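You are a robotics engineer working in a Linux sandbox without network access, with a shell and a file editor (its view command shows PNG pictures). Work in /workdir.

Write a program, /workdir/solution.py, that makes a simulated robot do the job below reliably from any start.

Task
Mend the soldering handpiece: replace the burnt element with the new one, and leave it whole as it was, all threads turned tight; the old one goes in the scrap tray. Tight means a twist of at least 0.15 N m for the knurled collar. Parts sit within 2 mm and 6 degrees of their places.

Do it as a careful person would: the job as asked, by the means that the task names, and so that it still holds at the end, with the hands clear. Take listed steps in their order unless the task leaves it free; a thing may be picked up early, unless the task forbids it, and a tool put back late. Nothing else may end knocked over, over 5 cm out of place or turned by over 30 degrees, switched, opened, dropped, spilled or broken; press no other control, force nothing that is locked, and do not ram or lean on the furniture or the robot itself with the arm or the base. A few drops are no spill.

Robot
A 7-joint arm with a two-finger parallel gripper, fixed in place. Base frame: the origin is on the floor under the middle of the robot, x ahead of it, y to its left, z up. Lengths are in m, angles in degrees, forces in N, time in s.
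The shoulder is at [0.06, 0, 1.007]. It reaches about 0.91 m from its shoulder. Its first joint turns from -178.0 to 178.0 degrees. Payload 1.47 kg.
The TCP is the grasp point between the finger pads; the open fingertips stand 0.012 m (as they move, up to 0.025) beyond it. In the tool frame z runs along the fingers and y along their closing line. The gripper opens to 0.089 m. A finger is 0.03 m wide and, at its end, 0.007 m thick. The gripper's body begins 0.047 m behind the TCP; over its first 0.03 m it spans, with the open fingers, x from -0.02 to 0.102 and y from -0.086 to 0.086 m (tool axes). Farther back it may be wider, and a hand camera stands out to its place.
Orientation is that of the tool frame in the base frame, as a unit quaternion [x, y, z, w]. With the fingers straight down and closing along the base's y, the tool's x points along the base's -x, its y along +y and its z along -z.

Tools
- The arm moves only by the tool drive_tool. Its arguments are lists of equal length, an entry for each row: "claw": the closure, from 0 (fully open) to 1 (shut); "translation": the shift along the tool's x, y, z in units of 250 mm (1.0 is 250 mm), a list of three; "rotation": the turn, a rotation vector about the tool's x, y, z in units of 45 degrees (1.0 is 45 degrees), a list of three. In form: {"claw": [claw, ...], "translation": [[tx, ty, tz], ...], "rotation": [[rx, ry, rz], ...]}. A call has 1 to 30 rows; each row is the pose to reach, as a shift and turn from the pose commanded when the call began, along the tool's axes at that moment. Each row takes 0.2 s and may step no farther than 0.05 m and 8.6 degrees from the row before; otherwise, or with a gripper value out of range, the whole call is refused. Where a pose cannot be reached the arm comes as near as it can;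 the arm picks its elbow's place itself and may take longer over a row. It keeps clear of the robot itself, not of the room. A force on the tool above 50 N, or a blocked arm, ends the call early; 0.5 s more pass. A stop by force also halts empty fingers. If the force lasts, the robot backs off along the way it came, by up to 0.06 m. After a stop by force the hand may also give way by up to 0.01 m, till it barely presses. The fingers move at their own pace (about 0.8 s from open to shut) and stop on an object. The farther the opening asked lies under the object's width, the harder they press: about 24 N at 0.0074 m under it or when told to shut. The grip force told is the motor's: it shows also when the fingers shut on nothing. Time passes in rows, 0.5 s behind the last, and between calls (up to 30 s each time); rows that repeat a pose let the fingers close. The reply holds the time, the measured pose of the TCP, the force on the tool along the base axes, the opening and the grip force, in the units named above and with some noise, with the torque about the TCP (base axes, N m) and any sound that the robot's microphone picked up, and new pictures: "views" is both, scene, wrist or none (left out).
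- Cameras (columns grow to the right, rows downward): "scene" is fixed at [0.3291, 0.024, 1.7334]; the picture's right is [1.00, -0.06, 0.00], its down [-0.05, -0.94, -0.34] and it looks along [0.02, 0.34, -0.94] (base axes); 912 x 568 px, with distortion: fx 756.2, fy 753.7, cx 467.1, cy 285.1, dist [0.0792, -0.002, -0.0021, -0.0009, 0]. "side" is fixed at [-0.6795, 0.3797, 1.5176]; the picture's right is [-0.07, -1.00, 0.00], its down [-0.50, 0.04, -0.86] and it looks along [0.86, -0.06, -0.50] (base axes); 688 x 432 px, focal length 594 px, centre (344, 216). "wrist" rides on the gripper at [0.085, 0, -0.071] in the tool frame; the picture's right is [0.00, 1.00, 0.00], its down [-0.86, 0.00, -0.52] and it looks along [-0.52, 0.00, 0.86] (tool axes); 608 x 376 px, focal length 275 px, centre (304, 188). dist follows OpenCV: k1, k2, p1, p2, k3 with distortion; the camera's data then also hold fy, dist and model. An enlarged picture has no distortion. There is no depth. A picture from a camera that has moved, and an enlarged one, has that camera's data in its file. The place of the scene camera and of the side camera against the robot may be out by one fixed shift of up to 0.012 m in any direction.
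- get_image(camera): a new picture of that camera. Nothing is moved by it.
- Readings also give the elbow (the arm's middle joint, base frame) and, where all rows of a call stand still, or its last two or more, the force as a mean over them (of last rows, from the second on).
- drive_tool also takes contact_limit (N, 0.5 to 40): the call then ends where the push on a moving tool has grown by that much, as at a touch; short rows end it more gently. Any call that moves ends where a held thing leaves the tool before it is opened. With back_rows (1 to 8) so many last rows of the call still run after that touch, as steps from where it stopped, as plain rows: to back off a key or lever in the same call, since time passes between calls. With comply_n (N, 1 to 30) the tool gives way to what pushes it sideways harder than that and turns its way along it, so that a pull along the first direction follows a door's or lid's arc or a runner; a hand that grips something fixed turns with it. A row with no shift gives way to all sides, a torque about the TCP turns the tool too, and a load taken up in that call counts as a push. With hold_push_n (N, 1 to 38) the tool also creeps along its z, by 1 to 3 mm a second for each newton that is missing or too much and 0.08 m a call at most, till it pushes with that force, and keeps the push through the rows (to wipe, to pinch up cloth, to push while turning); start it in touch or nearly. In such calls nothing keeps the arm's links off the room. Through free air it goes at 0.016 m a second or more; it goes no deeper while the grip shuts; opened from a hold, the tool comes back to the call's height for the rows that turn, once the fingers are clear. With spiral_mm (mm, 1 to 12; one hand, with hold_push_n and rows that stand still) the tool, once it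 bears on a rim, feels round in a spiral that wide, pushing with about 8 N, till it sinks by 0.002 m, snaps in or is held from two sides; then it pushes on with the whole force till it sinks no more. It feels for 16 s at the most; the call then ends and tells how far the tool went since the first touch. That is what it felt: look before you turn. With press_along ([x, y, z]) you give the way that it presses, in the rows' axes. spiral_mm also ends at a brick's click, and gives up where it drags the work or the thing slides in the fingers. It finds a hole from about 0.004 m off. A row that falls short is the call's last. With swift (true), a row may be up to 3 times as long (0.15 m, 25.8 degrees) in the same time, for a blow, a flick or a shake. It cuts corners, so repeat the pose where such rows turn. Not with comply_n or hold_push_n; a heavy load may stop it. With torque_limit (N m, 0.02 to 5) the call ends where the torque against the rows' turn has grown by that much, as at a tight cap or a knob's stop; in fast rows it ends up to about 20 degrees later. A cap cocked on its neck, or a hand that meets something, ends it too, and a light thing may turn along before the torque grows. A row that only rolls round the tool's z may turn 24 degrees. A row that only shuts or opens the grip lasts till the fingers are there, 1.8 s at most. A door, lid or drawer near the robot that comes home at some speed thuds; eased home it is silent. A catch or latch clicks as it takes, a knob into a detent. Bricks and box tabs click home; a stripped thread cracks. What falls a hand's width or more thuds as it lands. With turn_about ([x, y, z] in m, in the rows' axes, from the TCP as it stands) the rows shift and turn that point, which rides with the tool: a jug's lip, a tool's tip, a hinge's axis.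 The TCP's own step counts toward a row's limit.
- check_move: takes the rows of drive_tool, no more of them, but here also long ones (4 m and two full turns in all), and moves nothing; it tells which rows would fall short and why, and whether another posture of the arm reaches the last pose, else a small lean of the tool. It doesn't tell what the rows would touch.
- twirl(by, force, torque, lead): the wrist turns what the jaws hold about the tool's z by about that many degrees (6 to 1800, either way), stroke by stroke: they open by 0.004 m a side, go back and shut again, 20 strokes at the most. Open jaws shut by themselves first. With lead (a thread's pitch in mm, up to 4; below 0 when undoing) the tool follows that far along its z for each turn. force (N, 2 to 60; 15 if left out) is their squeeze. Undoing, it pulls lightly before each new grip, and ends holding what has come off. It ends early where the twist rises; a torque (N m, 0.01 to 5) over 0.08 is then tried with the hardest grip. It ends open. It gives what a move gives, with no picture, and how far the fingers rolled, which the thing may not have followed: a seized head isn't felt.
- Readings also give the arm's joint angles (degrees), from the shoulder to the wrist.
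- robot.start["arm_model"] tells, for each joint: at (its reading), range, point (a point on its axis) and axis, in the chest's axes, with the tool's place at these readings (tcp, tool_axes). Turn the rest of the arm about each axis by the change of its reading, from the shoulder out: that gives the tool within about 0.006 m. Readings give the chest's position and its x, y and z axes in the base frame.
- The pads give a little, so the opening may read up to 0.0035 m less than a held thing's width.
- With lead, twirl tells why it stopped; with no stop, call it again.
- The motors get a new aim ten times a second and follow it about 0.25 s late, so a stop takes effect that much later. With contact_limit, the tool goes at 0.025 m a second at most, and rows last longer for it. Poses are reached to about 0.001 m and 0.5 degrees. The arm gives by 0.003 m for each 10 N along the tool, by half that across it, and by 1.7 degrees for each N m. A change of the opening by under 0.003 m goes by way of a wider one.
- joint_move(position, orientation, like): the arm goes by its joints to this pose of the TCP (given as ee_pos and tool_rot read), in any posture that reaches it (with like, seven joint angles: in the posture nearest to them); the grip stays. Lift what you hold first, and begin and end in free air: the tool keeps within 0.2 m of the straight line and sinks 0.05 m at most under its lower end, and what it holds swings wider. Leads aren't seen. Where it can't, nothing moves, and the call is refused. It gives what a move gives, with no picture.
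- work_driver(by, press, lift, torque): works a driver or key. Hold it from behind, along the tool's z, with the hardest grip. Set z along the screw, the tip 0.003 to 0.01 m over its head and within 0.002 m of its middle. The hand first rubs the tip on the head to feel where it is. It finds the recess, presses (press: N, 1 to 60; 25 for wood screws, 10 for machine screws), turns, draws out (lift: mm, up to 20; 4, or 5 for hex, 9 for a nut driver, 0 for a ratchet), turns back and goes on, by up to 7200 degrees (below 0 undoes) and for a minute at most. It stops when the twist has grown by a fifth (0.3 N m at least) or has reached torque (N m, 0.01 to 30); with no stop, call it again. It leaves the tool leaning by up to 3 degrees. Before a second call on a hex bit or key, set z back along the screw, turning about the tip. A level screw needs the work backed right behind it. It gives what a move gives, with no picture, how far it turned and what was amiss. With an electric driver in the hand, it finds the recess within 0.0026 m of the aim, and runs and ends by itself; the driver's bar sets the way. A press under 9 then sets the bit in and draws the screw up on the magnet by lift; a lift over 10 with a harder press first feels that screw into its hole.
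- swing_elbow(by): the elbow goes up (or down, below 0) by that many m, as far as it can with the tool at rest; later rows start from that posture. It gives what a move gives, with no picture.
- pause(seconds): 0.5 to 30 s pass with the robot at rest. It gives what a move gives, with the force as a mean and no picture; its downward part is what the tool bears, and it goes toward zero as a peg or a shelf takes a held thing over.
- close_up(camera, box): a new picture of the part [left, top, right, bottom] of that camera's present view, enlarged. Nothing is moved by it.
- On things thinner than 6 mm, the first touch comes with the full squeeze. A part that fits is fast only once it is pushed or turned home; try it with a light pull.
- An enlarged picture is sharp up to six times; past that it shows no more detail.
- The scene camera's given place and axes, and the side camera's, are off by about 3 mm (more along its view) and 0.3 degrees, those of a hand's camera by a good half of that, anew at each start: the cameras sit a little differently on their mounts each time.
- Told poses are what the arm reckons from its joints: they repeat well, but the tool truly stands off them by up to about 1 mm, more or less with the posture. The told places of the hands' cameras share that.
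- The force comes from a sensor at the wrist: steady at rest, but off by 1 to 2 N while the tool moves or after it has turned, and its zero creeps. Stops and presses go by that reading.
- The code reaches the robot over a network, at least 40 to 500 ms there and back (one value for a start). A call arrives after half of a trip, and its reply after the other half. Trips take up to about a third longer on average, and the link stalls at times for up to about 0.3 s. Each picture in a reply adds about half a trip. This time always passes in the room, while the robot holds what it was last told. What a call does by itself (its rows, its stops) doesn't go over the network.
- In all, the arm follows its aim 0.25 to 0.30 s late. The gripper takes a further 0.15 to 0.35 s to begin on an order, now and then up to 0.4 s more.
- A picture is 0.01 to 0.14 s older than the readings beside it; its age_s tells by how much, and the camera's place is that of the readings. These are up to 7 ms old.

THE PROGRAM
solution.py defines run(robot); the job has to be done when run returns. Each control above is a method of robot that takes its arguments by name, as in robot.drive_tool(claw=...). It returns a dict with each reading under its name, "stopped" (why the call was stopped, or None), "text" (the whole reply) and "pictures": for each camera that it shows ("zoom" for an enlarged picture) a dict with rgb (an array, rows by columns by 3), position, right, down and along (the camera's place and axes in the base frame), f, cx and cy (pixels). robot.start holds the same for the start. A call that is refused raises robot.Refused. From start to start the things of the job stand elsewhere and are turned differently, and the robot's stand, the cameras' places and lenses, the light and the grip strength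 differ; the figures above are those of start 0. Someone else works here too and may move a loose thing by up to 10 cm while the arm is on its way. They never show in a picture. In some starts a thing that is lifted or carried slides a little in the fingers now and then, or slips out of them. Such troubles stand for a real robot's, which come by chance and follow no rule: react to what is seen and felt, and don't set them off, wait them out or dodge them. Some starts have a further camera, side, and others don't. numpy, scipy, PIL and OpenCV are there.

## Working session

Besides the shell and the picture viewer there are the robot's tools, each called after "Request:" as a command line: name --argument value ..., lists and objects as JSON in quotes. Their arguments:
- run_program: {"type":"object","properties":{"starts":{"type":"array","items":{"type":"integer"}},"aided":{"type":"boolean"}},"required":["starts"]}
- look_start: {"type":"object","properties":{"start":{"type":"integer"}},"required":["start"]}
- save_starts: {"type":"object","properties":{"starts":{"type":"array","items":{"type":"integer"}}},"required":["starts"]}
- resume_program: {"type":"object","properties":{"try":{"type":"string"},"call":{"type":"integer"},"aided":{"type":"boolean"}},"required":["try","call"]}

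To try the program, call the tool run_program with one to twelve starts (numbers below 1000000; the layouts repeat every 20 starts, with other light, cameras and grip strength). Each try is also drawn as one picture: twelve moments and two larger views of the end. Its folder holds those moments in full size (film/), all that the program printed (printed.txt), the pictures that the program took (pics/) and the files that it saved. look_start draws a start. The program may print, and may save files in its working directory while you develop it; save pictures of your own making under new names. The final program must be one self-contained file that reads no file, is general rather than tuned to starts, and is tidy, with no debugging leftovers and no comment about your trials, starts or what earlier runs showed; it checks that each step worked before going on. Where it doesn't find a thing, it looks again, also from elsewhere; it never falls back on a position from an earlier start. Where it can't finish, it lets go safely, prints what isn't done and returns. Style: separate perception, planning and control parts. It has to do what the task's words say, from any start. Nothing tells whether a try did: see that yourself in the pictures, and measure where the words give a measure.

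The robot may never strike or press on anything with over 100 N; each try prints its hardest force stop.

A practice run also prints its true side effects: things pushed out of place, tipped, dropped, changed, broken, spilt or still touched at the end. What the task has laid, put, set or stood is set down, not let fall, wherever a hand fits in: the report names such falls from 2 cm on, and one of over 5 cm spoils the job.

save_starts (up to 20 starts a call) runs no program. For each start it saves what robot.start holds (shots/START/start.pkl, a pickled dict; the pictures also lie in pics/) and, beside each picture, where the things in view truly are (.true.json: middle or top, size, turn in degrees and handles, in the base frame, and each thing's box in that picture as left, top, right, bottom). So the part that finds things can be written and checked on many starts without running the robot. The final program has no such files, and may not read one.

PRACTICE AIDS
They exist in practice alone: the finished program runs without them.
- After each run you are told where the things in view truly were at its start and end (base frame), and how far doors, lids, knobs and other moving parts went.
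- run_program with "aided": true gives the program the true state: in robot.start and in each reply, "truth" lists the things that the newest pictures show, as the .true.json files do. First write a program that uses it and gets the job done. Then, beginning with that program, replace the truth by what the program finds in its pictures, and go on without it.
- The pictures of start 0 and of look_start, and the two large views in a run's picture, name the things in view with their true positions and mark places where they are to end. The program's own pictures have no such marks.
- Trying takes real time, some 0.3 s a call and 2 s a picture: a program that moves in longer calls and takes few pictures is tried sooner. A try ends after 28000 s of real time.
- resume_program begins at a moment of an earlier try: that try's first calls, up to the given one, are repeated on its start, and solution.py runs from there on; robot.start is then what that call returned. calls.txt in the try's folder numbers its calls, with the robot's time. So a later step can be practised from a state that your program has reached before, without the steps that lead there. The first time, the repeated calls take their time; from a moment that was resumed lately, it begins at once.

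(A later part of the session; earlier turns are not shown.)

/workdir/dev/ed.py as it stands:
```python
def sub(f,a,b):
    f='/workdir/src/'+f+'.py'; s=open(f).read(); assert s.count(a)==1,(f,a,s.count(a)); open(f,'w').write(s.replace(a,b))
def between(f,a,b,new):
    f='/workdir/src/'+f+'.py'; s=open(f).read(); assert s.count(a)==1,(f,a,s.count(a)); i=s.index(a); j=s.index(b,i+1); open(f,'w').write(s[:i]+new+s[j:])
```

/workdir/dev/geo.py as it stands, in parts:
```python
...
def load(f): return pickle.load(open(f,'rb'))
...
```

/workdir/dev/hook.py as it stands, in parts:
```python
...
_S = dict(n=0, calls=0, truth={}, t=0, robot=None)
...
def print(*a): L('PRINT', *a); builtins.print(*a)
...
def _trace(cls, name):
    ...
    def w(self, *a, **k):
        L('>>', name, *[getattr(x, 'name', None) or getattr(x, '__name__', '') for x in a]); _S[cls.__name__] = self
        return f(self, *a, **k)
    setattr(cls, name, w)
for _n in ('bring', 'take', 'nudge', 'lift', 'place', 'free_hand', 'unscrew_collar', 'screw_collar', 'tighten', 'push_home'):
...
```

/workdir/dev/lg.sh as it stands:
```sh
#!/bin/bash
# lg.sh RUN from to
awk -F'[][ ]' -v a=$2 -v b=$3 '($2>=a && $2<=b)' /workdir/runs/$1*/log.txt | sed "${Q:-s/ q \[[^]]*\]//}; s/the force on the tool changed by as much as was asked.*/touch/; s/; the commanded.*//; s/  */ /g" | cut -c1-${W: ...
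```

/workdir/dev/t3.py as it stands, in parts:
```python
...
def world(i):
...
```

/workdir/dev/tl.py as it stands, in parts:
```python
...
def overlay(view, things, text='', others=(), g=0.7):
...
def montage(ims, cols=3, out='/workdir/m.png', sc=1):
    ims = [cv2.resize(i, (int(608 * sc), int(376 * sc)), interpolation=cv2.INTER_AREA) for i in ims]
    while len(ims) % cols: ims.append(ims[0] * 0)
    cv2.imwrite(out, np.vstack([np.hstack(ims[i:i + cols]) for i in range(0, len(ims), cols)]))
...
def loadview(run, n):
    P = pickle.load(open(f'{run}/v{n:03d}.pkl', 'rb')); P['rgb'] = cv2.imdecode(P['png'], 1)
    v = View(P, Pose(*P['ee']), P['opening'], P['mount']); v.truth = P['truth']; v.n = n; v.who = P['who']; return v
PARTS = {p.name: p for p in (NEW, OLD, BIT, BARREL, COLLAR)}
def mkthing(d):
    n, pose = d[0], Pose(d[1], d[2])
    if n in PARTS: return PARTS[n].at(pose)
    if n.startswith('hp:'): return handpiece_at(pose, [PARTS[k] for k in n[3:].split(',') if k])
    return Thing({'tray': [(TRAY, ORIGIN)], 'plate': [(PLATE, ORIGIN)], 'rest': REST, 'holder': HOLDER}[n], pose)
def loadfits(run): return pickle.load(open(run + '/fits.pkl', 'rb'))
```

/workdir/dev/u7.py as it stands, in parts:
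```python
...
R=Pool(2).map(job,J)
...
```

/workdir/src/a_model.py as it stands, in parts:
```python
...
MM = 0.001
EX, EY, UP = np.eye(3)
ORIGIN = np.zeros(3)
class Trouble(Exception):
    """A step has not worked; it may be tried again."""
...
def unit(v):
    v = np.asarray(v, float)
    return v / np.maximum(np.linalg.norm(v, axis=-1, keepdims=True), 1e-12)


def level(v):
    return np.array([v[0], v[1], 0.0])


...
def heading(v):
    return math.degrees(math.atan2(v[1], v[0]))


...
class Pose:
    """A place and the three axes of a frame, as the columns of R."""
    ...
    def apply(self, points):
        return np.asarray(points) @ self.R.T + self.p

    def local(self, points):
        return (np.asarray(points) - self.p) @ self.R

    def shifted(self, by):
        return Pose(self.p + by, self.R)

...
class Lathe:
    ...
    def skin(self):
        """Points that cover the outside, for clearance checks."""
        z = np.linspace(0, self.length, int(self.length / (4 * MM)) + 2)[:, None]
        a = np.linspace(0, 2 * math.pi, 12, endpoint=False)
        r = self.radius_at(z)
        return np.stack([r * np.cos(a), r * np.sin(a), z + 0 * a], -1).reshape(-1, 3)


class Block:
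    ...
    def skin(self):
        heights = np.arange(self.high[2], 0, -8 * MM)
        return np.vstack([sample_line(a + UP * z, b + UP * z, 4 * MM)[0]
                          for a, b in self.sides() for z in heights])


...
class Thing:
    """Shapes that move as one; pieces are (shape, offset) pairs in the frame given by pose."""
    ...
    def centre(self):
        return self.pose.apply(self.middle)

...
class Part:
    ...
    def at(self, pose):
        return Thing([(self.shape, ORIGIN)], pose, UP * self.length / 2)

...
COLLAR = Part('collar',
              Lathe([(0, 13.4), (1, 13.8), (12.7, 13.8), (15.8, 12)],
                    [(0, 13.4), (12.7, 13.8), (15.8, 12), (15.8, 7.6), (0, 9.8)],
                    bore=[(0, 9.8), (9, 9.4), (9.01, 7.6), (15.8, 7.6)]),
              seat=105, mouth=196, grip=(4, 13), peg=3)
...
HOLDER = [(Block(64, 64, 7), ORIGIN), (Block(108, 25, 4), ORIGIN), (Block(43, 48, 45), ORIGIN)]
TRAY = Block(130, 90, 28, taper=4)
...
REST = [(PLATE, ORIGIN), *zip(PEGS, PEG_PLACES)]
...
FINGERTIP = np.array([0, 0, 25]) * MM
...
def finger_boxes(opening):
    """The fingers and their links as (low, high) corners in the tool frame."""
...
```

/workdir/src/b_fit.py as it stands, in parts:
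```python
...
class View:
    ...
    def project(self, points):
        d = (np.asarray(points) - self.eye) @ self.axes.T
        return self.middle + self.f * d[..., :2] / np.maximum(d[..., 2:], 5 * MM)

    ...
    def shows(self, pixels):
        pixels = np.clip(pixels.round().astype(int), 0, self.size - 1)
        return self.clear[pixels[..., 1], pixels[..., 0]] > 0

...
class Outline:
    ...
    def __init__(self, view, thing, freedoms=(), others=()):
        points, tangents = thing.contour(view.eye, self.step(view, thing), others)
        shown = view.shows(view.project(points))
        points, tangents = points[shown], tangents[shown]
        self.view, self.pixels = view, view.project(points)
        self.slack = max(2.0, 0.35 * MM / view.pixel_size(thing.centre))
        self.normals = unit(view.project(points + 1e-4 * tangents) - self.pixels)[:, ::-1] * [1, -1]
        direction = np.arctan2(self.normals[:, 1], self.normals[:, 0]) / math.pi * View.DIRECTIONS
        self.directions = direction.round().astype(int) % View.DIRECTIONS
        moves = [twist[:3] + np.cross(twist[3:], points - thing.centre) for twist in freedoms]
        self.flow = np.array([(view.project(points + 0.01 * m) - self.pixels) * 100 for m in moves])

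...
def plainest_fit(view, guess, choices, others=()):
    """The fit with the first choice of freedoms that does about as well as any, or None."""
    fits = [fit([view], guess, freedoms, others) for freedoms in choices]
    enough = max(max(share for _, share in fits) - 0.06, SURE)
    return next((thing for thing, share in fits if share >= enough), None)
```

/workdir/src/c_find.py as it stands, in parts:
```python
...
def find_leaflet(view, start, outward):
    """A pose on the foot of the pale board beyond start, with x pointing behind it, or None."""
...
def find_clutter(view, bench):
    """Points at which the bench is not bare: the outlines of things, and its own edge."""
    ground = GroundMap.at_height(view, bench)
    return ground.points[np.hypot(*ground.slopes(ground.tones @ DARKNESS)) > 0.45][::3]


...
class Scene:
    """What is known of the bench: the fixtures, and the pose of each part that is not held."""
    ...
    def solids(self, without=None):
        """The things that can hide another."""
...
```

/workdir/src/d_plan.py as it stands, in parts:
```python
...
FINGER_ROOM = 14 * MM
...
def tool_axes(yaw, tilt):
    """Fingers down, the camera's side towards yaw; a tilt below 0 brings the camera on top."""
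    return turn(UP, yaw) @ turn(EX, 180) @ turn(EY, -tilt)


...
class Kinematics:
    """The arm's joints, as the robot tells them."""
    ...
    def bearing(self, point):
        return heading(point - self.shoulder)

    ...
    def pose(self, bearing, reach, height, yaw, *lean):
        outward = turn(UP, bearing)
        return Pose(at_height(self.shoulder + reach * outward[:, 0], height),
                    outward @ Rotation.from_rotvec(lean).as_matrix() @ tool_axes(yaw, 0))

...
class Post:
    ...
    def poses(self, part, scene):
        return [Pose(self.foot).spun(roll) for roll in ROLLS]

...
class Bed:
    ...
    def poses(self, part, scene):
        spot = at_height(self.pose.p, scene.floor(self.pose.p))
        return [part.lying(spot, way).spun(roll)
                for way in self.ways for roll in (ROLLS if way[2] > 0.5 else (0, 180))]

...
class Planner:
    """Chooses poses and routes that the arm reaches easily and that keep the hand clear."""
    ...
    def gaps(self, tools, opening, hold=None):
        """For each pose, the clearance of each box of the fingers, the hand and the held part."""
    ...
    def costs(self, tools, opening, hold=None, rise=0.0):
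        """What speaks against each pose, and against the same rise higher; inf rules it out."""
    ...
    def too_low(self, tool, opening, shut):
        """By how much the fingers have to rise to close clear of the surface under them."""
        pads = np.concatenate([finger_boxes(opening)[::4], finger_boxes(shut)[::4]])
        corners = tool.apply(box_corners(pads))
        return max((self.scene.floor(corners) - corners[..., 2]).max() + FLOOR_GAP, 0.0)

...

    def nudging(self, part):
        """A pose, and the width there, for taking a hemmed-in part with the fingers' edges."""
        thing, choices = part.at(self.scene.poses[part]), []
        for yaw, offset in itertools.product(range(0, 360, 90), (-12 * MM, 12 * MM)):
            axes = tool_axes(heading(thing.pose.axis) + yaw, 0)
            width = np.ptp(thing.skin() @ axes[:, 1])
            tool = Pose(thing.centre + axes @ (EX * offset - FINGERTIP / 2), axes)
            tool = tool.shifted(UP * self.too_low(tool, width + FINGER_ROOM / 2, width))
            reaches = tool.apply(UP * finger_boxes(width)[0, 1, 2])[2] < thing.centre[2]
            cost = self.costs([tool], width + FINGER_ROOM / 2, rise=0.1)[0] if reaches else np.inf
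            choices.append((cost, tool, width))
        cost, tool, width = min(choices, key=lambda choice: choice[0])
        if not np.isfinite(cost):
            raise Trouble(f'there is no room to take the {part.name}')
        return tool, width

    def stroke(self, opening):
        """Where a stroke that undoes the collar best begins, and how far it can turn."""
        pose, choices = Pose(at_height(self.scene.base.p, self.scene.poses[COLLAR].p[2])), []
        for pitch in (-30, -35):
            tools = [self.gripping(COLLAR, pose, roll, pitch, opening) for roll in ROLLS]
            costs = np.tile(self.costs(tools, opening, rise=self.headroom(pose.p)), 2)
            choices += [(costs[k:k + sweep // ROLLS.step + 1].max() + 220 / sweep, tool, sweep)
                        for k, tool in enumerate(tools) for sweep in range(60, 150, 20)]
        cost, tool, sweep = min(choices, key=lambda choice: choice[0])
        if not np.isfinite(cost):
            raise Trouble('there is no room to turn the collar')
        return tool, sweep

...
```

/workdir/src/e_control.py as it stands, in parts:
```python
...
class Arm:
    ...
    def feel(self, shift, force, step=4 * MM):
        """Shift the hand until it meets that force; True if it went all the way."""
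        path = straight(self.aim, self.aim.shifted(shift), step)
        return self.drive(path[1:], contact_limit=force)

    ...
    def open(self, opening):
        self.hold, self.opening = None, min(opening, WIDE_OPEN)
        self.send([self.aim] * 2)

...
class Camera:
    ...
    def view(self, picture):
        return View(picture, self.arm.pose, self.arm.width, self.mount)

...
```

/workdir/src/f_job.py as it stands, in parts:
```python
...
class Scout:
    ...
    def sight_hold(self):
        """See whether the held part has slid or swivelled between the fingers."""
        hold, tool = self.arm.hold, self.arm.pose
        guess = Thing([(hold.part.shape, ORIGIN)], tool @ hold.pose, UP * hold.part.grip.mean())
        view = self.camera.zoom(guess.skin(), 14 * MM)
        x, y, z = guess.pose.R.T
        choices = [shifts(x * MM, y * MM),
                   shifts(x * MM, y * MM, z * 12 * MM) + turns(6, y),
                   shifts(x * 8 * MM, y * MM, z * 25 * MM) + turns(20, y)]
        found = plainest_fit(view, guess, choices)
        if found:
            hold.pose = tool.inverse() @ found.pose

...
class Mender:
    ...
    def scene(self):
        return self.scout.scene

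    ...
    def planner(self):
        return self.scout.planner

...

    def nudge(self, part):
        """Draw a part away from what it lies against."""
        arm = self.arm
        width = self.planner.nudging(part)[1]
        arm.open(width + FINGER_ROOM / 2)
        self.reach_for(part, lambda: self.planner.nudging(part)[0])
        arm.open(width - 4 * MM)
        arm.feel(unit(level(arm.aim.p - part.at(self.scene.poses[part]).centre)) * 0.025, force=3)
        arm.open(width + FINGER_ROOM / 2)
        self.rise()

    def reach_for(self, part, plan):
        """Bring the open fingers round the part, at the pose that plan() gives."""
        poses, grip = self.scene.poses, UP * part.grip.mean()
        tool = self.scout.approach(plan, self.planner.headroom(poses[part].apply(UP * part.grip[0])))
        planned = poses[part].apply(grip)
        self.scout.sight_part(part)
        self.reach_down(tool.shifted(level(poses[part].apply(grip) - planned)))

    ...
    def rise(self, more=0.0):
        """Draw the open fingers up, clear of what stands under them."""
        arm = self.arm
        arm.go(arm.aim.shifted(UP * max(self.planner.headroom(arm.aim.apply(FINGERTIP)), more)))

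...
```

```bash
cd /workdir; python3 dev/dig.py 018 | sed 's/FREE_HAND@[0-9]* RESURVEY@[0-9]*//; s/Trouble: the .* has left the fingers./LOST/' | cut -c1-250 | paste -sd' ' | sed 's/  */ /g; s/018_/\n018_/g'
```

```text
018_start41 s70 m90 m87 m81 m93 m79 m90 m87 m81 m93 m79 J f97 d93 @34 collar peg: J H96 !! @136 DROP collar [368. 549. 956.] <thud> !! @139 LOST f62 d32 f72 d44 f81 d42 f65 f13 f13 SEARCH_BENCH@164 f76 f56 f58 f65 d74 @174 collar peg: NUDGE@174 !! @174 Trouble: there is no room to take the collar. f79 d76 @190 collar peg: NUDGE@190 !! @190 Trouble: there is no room to take the collar. J f78 d75 @208 collar peg: NUDGE@208 !! @208 Trouble: there is no room to take the collar. FREE_HAND@208 !! @210 Not done: take the collar off; take the barrel off; take the bit off; lay the burnt element in the scrap tray; put the new element in; push the new element home; put the bit on; put the barrel on; screw the collar tight; check the scrap tra 
018_start42 s77 m92 m88 m81 m89 m80 m92 m88 m81 m89 m80 f97 d99 @32 collar peg: J H91 !! @99 DROP collar [451. 490. 972.] <thud> !! @102 LOST J f62 d36 f48 d40 f70 d58 f42 f12 f21 SEARCH_BENCH@129 f77 f57 f74 f87 d73 @140 collar peg: SPARE P83 SPARE H81 f66 d74 P88 H91 H91 G87 J f99 d76 @190 barrel peg: P94 B67 B94 H88 !! @215 DROP barrel [332. 528. 875.] !! @218 LOST f87 d45 f44 d16 f46 d34 f42 f90 d98 @243 barrel peg: P91 H90 H83 G87 f88 d97 @267 soldering bit peg: P97 H87 !! @278 DROP soldering bit [405. 492. 932.] <thud> !! @281 LOST f83 d24 f24 d16 f24 d40 f35 f18 f15 SEARCH_BENCH@306 f94 f44 f43 f91 d84 @316 soldering bit peg: SPARE P90 SPARE H88 f80 d86 P81 H89 H90 G79 f93 d95 @360 burnt element scrap: P90 <pop> H93 !! @372 DROP burnt element [462. 463. 882.] !! @375 LOST J f56 f21 SEARCH_BENCH@393 f78 f78 f61 f90 d93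 @403 burnt element scrap: P92 H47 f90 d83 @424 new element seat: P90 H87 !! @435 DROP new element [359. 487. 860.] <thud> !! @438 LOST f51 f23 f22 f18 SEARCH_BENCH@458 f88 f38 f41 f92 d91 @468 new element seat: P85 H87 H73 S75 <snap> !! @487 LOST J f90 d94 @505 new element seat: P94 <pop> H90 H93 S76 <snap> f95 d94 PUSH_HOME@528 @528 new element seat: P93 @541 soldering bit seat: P90 H94 !! @552 DROP soldering bit [285. 501. 830.] !! @555 LOST f84 d22 f21 d21 f30 d42 f29 f90 d91 @580 soldering bit seat: P94 H96 H92 S77 SPIRAL@600 f96 d92 @606 barrel seat: P93 H87 !! @617 DROP barrel [398. 507. 953.] <thud> !! @620 LOST J f88 d16 f41 d32 f51 d32 f47 f18 f20 SEARCH_BENCH@647 f83 f47 f43 f85 d89 @657 barrel seat: P77 H79 H88 S85 J f86 d88 @684 collar seat: P80 H85 !! @694 DROP collar [430. 512. 974.] <thud> !! @697 LOST f59 f33 f17 f26 SEARCH_BENCH@718 f96 f57 f74 f77 d68 @728 collar seat: SPARE P89 SPARE H79 J f67 d79 P86 H92 H89 S80 f75 d73 SCREW_COLLAR@776 J t.01 t.14 t.24 t.31 t.36 t-0.01 f95 J d64 RESURVEY@841 J f84 d85 @857 burnt element scrap: !! @857 The handpiece is mended. FREE_HAND@857 2047s cpu281 
018_start48 s74 m95 m93 m85 m95 m84 m95 m94 m85 m95 m84 J f96 d96 @34 collar peg: J H98 !! @121 DROP collar [287. 533. 943.] <thud> !! @124 LOST f56 f56 f89 d94 @144 collar peg: P90 H84 H88 G74 f91 d90 @167 barrel peg: P94 B77 B89 H90 H90 G87 f89 d97 @205 soldering bit peg: P97 H88 !! @216 DROP soldering bit [197. 474. 921.] <thud> !! @219 LOST J f25 f34 f14 f27 SEARCH_BENCH@241 f89 f69 f46 f0 f91 d78 @253 soldering bit peg: SPARE P90 SPARE H88 f81 d81 P81 H87 H92 G76 f93 d90 @298 burnt element scrap: P89 <pop> H94 f88 J d82 @322 new element seat: P95 H95 !! @333 DROP new element [315. 450. 866.] <thud> !! @336 LOST f24 f38 f18 f19 SEARCH_BENCH@356 f66 f37 f94 f40 f71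 d93 @369 new element seat: P89 H96 H95 S79 SPIRAL@388 <snap> f99 d94 PUSH_HOME@394 @394 new element seat: P95 @407 soldering bit seat: P97 H78 H91 S79 SPIRAL@427 f95 d98 @433 barrel seat: P95 H86 !! @444 DROP barrel [301. 477. 964.] <thud> !! @447 LOST J f75 d42 f51 d32 f40 d40 f40 f20 f18 SEARCH_BENCH@475 f47 f95 f33 f90 d89 @485 barrel seat: P89 H92 H93 S76 f90 d92 @509 collar seat: P91 H87 !! @519 DROP collar [285. 534. 886.] !! @522 LOST f57 f59 f86 d94 @542 collar seat: P89 H85 H89 S82 f78 d82 SCREW_COLLAR@565 J t.01 t.03 t.00 t-0.00 t.02 t-0.03 t-0.00 t.03 t.00 t-0.00 t-0.01 t.02 t.31 t.48 t.40 t.05 f92 d79 RESURVEY@666 f84 d89 @680 burnt element scrap: !! @680 The handpiece is mended. FREE_HAND@680 1502s cpu190 
018_start53 s33 s81 m93 m94 m80 m89 m80 m93 m93 m80 m89 m80 J f95 d99 @38 collar peg: J H93 !! @145 DROP collar [383. 492. 971.] <thud> <thud> !! @148 LOST J f61 d42 f91 d36 f77 d60 f36 f15 f16 SEARCH_BENCH@176 f68 f82 f32 f63 d20 f11 J d39 f58 d22 f32 f70 d15 f33 d18 f56 d8 f36 f66 f0 f54 f31 J f61 d12 f19 d22 f20 f70 f48 f44 J f34 f45 f58 f69 f57 f20 f25 f100 f91 f73 f74 d88 @250 collar peg: NUDGE@250 !! @250 Trouble: there is no room to take the collar. f0 f30 f57 f39 f15 f13 SEARCH_BENCH@276 f47 f79 f52 f39 f15 f97 f64 f73 f30 f66 d5 f11 d12 f25 f18 f63 d17 f17 d19 f24 f71 f58 f37 J f57 f66 d18 f55 d51 f79 f69 f35 f60 f23 f23 f61 f62 f60 f54 @355 collar peg: NUDGE@355 !! @355 Trouble: there is no room to take the collar. f39 f40 f65 d47 f43 d47 f80 d31 f74 f11 f16 SEARCH_BENCH@386 f66 f50 f69 f32 f62 d17 f15 d37 f63 f75 d50 f98 d58 @409 collar peg: SPARE P28 !! @414 Trouble: the collar is not where it was. FREE_HAND@414 !! @416 Not done: take the collar off; take the barrel off; take the bit off; lay the burnt element in the scrap tray; put the new element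 in; push the new element home; put the bit on; put the barrel on; screw the collar tight; check the scrap tra
```

```bash
cd /workdir && W=190 dev/lg.sh 018_start42 409 423 | sed 's/at \[[^]]*\]//; s/TRUTH//'; grep -h "depth_fit.*share 0.\(88\|58\|60\)" runs/018_start53/log.txt | cut -c1-110;  grep -h "depth_fit.*share 0.76" runs/018_start41/log.txt | cut -c1-210; grep -h "sight_hold.*burnt" runs/018_start42/log.txt | cut -c1-90 | tail -3;  W=190 dev/lg.sh 018_start42 485 487 | grep -v FIT
```

```text
[409 986s] FIT#307 sight_part<reach_for burnt element [127] share 0.92  moved [-0.06 -0.12 0. ] 0.0deg tilt 92.1  err [0.17 0.12 0.64] tilt 92 0.2s
[409 986s] FIT#308 sight_part<reach_for burnt element [127] share 0.92  moved [-0.09 -0.1 0. ] 0.4deg tilt 92.5  err [0.14 0.15 0.64] tilt 92 0.1s
[410 988s] go<reach_down 3 tip [559.8 337.5 860.8] F [-0.1, 0.1, -0.1] Mz 0.0 w 0.0205 
[411 994s] feel<reach_down 30 tip [559.1 336.6 744.5] F [0.0, -0.2, 0.1] Mz 0.0 w 0.0205 
[412 996s] open<grip 2 tip [558.9 336.5 744.8] F [0.2, 0.0, 0.4] Mz 0.0 w 0.0058 
[412 996s] >> lift burnt element
[413 998s] lift<bring 5 tip [558.6 336.3 756.5] F [-0.1, 0.0, -0.2] Mz 0.0 w 0.0058 
[413 998s] >> place burnt element scrap
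[414 998s] FIT#309 sight_hold<place burnt element [128] share 0.47  moved [ 0.51 0.33 -0.08] 0.0deg tilt 92.1  err [-9.49 14.09 -0.06] tilt 92 0.1s
[414 998s] FIT#310 sight_hold<place burnt element [128] share 0.47  moved [ 0.72 -0.02 -0.31] 0.1deg tilt 92.0  err [-9.28 13.74 -0.29] tilt 92 0.1s
[414 998s] FIT#311 sight_hold<place burnt element [128] share 0.46  moved [ 3.95 -4.96 -5.38] 2.1deg tilt 94.1  err [-6.04 8.79 -5.36] tilt 92 0.1s
[415 1005s] travel<approach 30 tip [498. 380.4 847.5] F [0.1, -0.1, 0.0] Mz 0.02 w 0.0058 
[416 1006s] travel<approach 1 tip [498. 380.4 847.6] F [0.0, -0.2, 0.0] Mz 0.02 w 0.0058 
[418 1011s] feel<approach 20 tip [497.5 381. 769.6] F [0.0, 0.1, -0.2] Mz -0.01 w 0.0058 
[419 1014s] feel<lower 11 tip [497.7 381.2 749.2] F [-0.2, 0.0, 0.9] Mz 0.01 w 0.0058 
[420 1016s] open<release 2 tip [497.7 381.1 749.2] F [0.1, 0.2, 0.1] Mz 0.01 w 0.0202 
[421 1018s] go<rise 10 tip [497.7 381.1 861.6] F [0.3, 0.0, 0.0] Mz -0.01 w 0.0202 
[421 1018s] >> locate burnt element
[422 1018s] FIT#312 free_fit<examine burnt element [130] share 0.90  moved [-0.96 -0.36 -1.47] 2.5deg tilt 92.6  err [-0.47 0.47 -0.37] tilt 92 0.2s
[423 1023s] travel<examine 19 tip [519.9 351.8 832.2] F [0.0, 0.0, 0.1] Mz 0.01 w 0.0202 
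[171 397s] FIT#78 depth_fit<examine collar [29] share 0.60 at [391.64 474.97 818.72] moved [ -0.89  -3.43 -28.
[250 607s] FIT#264 depth_fit<examine collar [69] share 0.88 at [390.65 509.21 766.8 ] moved [-3.9   3.92  4.97
[409 1054s] FIT#565 depth_fit<examine collar [146] share 0.58 at [567.57 462.65 775.25] moved [ 4.6  -0.52 22.
[190 471s] FIT#134 depth_fit<examine collar [42] share 0.76 at [447.9  623.79 754.9 ] moved [-0.05  0.4  -0.6 ] 1.9deg tilt 92.1 TRUTH err [ 0.25 -0.11  0.61] tilt 90 0.3s
[414 998s] FIT#309 sight_hold<place burnt element [128] share 0.47 at [582.33 301.85 757.8
[414 998s] FIT#310 sight_hold<place burnt element [128] share 0.47 at [582.55 301.5  757.5
[414 998s] FIT#311 sight_hold<place burnt element [128] share 0.46 at [585.73 296.64 754.3
[486 1151s] go<insert 3 tip [458.9 480.7 901.4] F [0.1, 0.2, -0.2] Mz -0.03 w 0.005 
[487 1154s] feel<insert 12 tip [456.4 483.1 882.7] F [-2.7, 1.5, 1.1] Mz -0.01 w 0.0 stopped in row 12: touch
[487 1154s] PRINT Trouble: the new element has left the fingers.
[487 1154s] >> free_hand
```

```bash
cd /workdir && cat > dev/u8.py <<'E'
exec(open('/workdir/dev/tl.py').read())
ims=[]
for r,ks in (('018_start42',(307,309)),('018_start53',(264,565)),('018_start41',(134,))):
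    run='/workdir/runs/'+r; F=loadfits(run)
    for k in ks:
        f=F[k]; ims.append(overlay(loadview(run,f['views'][0]),[mkthing(f['found'])],'%s #%d %.2f'%(r,k,f['share']),[mkthing(o) for o in f['others'] if o[0]!='holder']))
ims.append(overlay(loadview(run,36),[]))
montage(ims,3)
E
python3 dev/u8.py
```

```text
(no output)
```

View /workdir/m.png

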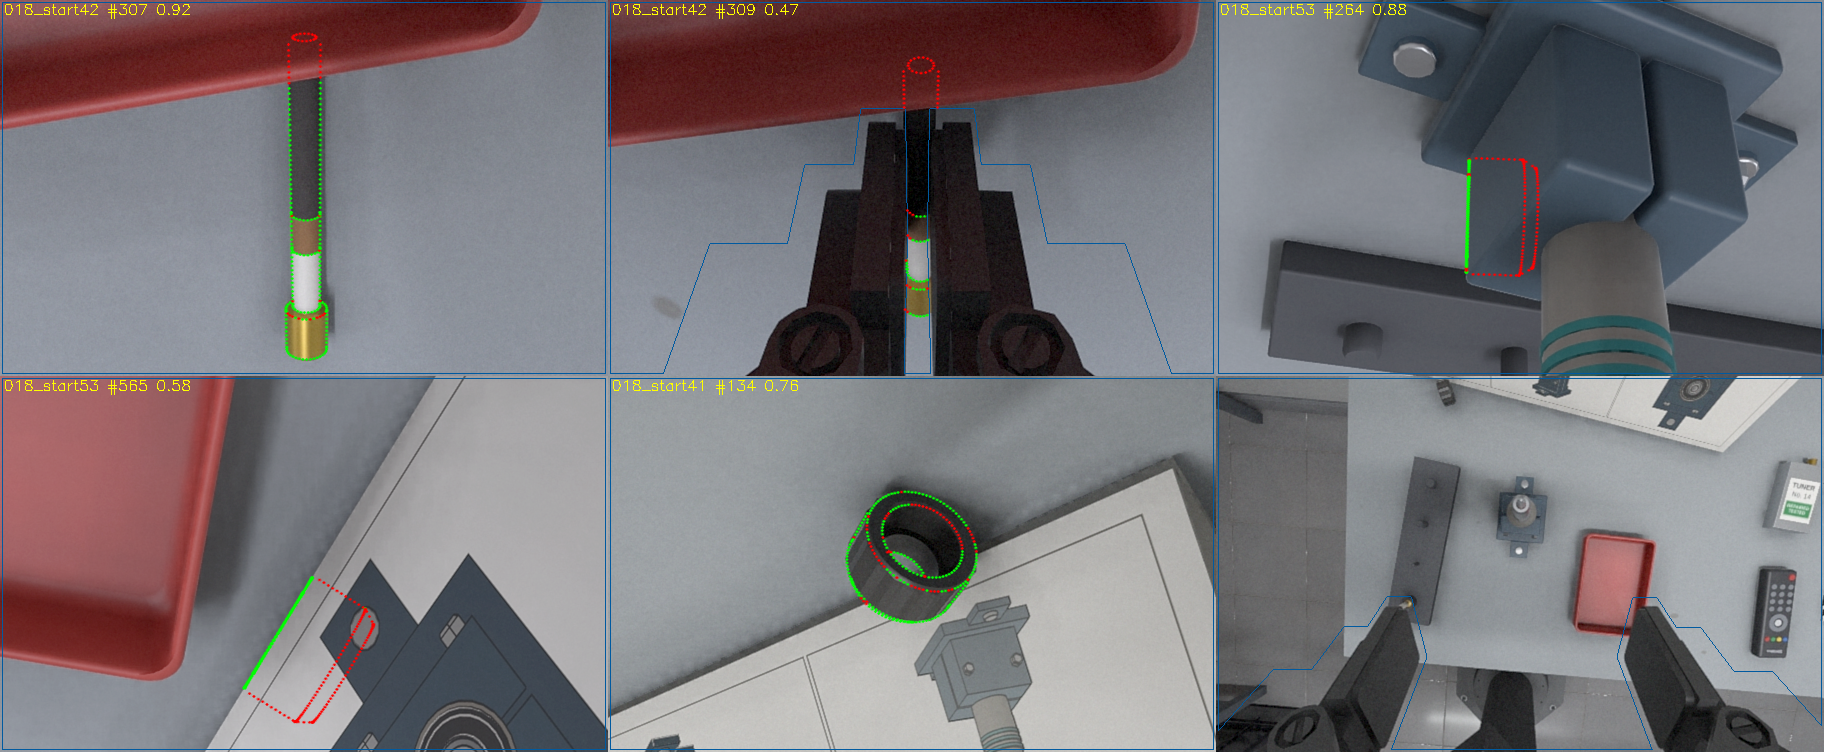

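```bash
cd /workdir && python3 - <<'E'
exec(open('dev/ed.py').read())
sub('b_fit','''        shown = view.shows(view.project(points))
        points, tangents = points[shown], tangents[shown]
        self.view, self.pixels = view, view.project(points)
''','''        pixels = view.project(points)
        _, apart = np.unique(pixels // 3 @ [1, 1e4], return_index=True)
        kept = apart[view.shows(pixels[apart])]
        points, tangents = points[kept], tangents[kept]
        self.view, self.pixels = view, pixels[kept]
''')
sub('f_job','''        found = plainest_fit(view, guess, choices)
''','''        found = plainest_fit(view, guess, choices, self.scene.solids())
''')
between('d_plan','    def nudging(self, part):','    def stroke(self','''    def nudging(self, part):
        """A pose, and the opening for it, to pinch a hemmed-in part with the fingers' edges."""
        thing, choices = part.at(self.scene.poses[part]), []
        for yaw, offset in itertools.product(range(0, 360, 15), (-12 * MM, 12 * MM)):
            axes = tool_axes(heading(thing.pose.axis) + yaw, 0)
            across = (thing.skin() - thing.centre) @ axes[:, 1]
            width, middle = np.ptp(across), (across.min() + across.max()) / 2
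            opening = width + FINGER_ROOM / 2
            tool = Pose(thing.centre + axes @ [offset, middle, -FINGERTIP[2] / 2], axes)
            tool = tool.shifted(UP * self.too_low(tool, opening, width))
            if tool.apply(UP * finger_boxes(width)[0, 1, 2])[2] < thing.centre[2]:
                askew = abs(math.sin(math.radians(2 * yaw)))
                choices.append((self.costs([tool], opening, rise=0.1)[0] + 4 * askew, tool, opening))
        cost, tool, opening = min(choices, key=lambda choice: choice[0], default=(np.inf, None, 0))
        if not np.isfinite(cost):
            raise Trouble(f'there is no room to take the {part.name}')
        return tool, opening

''')
between('f_job','    def nudge(self, part):','    def reach_for','''    def nudge(self, part):
        """Draw a part away from what it lies against."""
        arm = self.arm
        opening = self.planner.nudging(part)[1]
        arm.open(opening)
        self.reach_for(part, lambda: self.planner.nudging(part)[0])
        arm.open(0.0)
        arm.feel(unit(level(arm.aim.p - part.at(self.scene.poses[part]).centre)) * 0.03, force=4)
        arm.open(opening)
        self.rise()

''')
s=open('dev/hook.py').read()
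s=s.replace("""        return f(self, *a, **k)
    setattr""","""        if name in ('bring', 'nudge', 'take'):
            sc = self.scene; D = lambda p: p and (p.p, p.R)
            pickle.dump(dict(base=D(sc.base), holder=D(sc.holder.pose), rest=D(sc.rest.pose), tray=D(sc.tray.pose), leaflet=D(sc.leaflet), clutter=sc.clutter, poses={p.name: D(v) for p, v in sc.poses.items()}), open('scene%d.pkl' % _S['calls'], 'wb'))
        return f(self, *a, **k)
    setattr""")
open('dev/hook.py','w').write(s)
open('dev/tl.py','a').write('''def loadscene(run, n):
    d = pickle.load(open(f'{run}/scene{n}.pkl', 'rb')); sc = Scene(Pose(*d['base']))
    sc.holder = Thing(HOLDER, Pose(*d['holder'])); sc.rest = Thing(REST, Pose(*d['rest'])); sc.tray = Thing([(TRAY, ORIGIN)], Pose(*d['tray']))
    sc.leaflet = d['leaflet'] and Pose(*d['leaflet']); sc.clutter = d['clutter']; sc.poses = {PARTS[k]: Pose(*v) for k, v in d['poses'].items()}
    return Planner(Kinematics(pickle.load(open('/workdir/shots/0/start.pkl', 'rb'))), sc)
''')
E
cat > dev/u9.py <<'E'
__name__='x'
exec(open('/workdir/dev/t3.py').read())
run='/workdir/runs/018_start41'; F=loadfits(run)
K,sc,P=world(1)
vs=[v for v in (loadview(run,n) for n in range(1,22)) if v.who.startswith('wide<overviews')]
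for v in vs:
    l=find_leaflet(v,sc.base.p,K.bearing(sc.base.p)); print(v.n, l and (heading(l.R[:,0]), l.local(mkthing(F[134]['found']).centre)*1000))
sc.leaflet=find_leaflet(vs[0],sc.base.p,K.bearing(sc.base.p)); sc.clutter=find_clutter(vs[0],.74)
sc.poses[COLLAR]=mkthing(F[134]['found']).pose
print('skin depth',sc.leaflet.local(mkthing(F[134]['found']).skin()).dot([1,0,-.45]).max()*1000)
try: t,o=P.nudging(COLLAR); print(o, heading(t.R[:,0]), P.gaps([t],o).round(4)*1000)
except Trouble as e: print(e)
E
python3 dev/u9.py; python3 dev/u7.py
```

```text
10 (36.22759578073817, array([-20.3 , 128.2 ,  14.61]))
11 (36.22759578073817, array([-22.3 , 128.2 ,  14.61]))
12 None
13 None
14 (36.22759578073817, array([-18.3 , 128.2 ,  14.61]))
19 (36.22759578073817, array([-20.3 , 128.2 ,  14.61]))
20 (36.22759578073817, array([-22.3 , 128.2 ,  14.61]))
21 None
skin depth -11.15954061926471
there is no room to take the collar
new element 14 old min 0.88 new min [0.72 0.88] mean min 0.86 exp [0.45 0.69] rms [0.55 0.47 0.39] [0.55 0.47 0.39] tilt 0.5
burnt element 14 old min 0.72 new min [0.51 0.73] mean min 0.70 exp [0.88 0.88] rms [0.58 0.71 0.4 ] [0.58 0.71 0.4 ] tilt 93.6
soldering bit 15 old min 0.88 new min [0.43 0.81] mean min 0.62 exp [0.6  0.75] rms [0.39 0.63 0.45] [0.39 0.63 0.49] tilt 2.3
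barrel 14 old min 0.84 new min [0.61 0.85] mean min 0.78 exp [0.62 0.82] rms [0.53 0.59 0.3 ] [0.53 0.59 0.3 ] tilt 0.5
collar 24 old min 0.54 new min [0.58 0.62] mean min 0.61 exp [0.65 0.7 ] rms [0.63 0.69 0.55] [0.63 0.65 0.53] tilt 1.6
('collar', '016_start26', 153) [0.   0.35] [0.66 0.23]
('collar', '016_start26', 160) [0.07 0.23] [0.07 0.55]
('collar', '016_start26', 167) [0.04 0.21] [0.07 0.73]
('collar', '016_start27', 61) [0.21 0.42] [0.66 0.4 ]
('collar', '016_start27', 68) [0.43 0.15] [0.08 0.73]
('collar', '016_start27', 75) [0.   0.25] [0.08 0.7 ]
```

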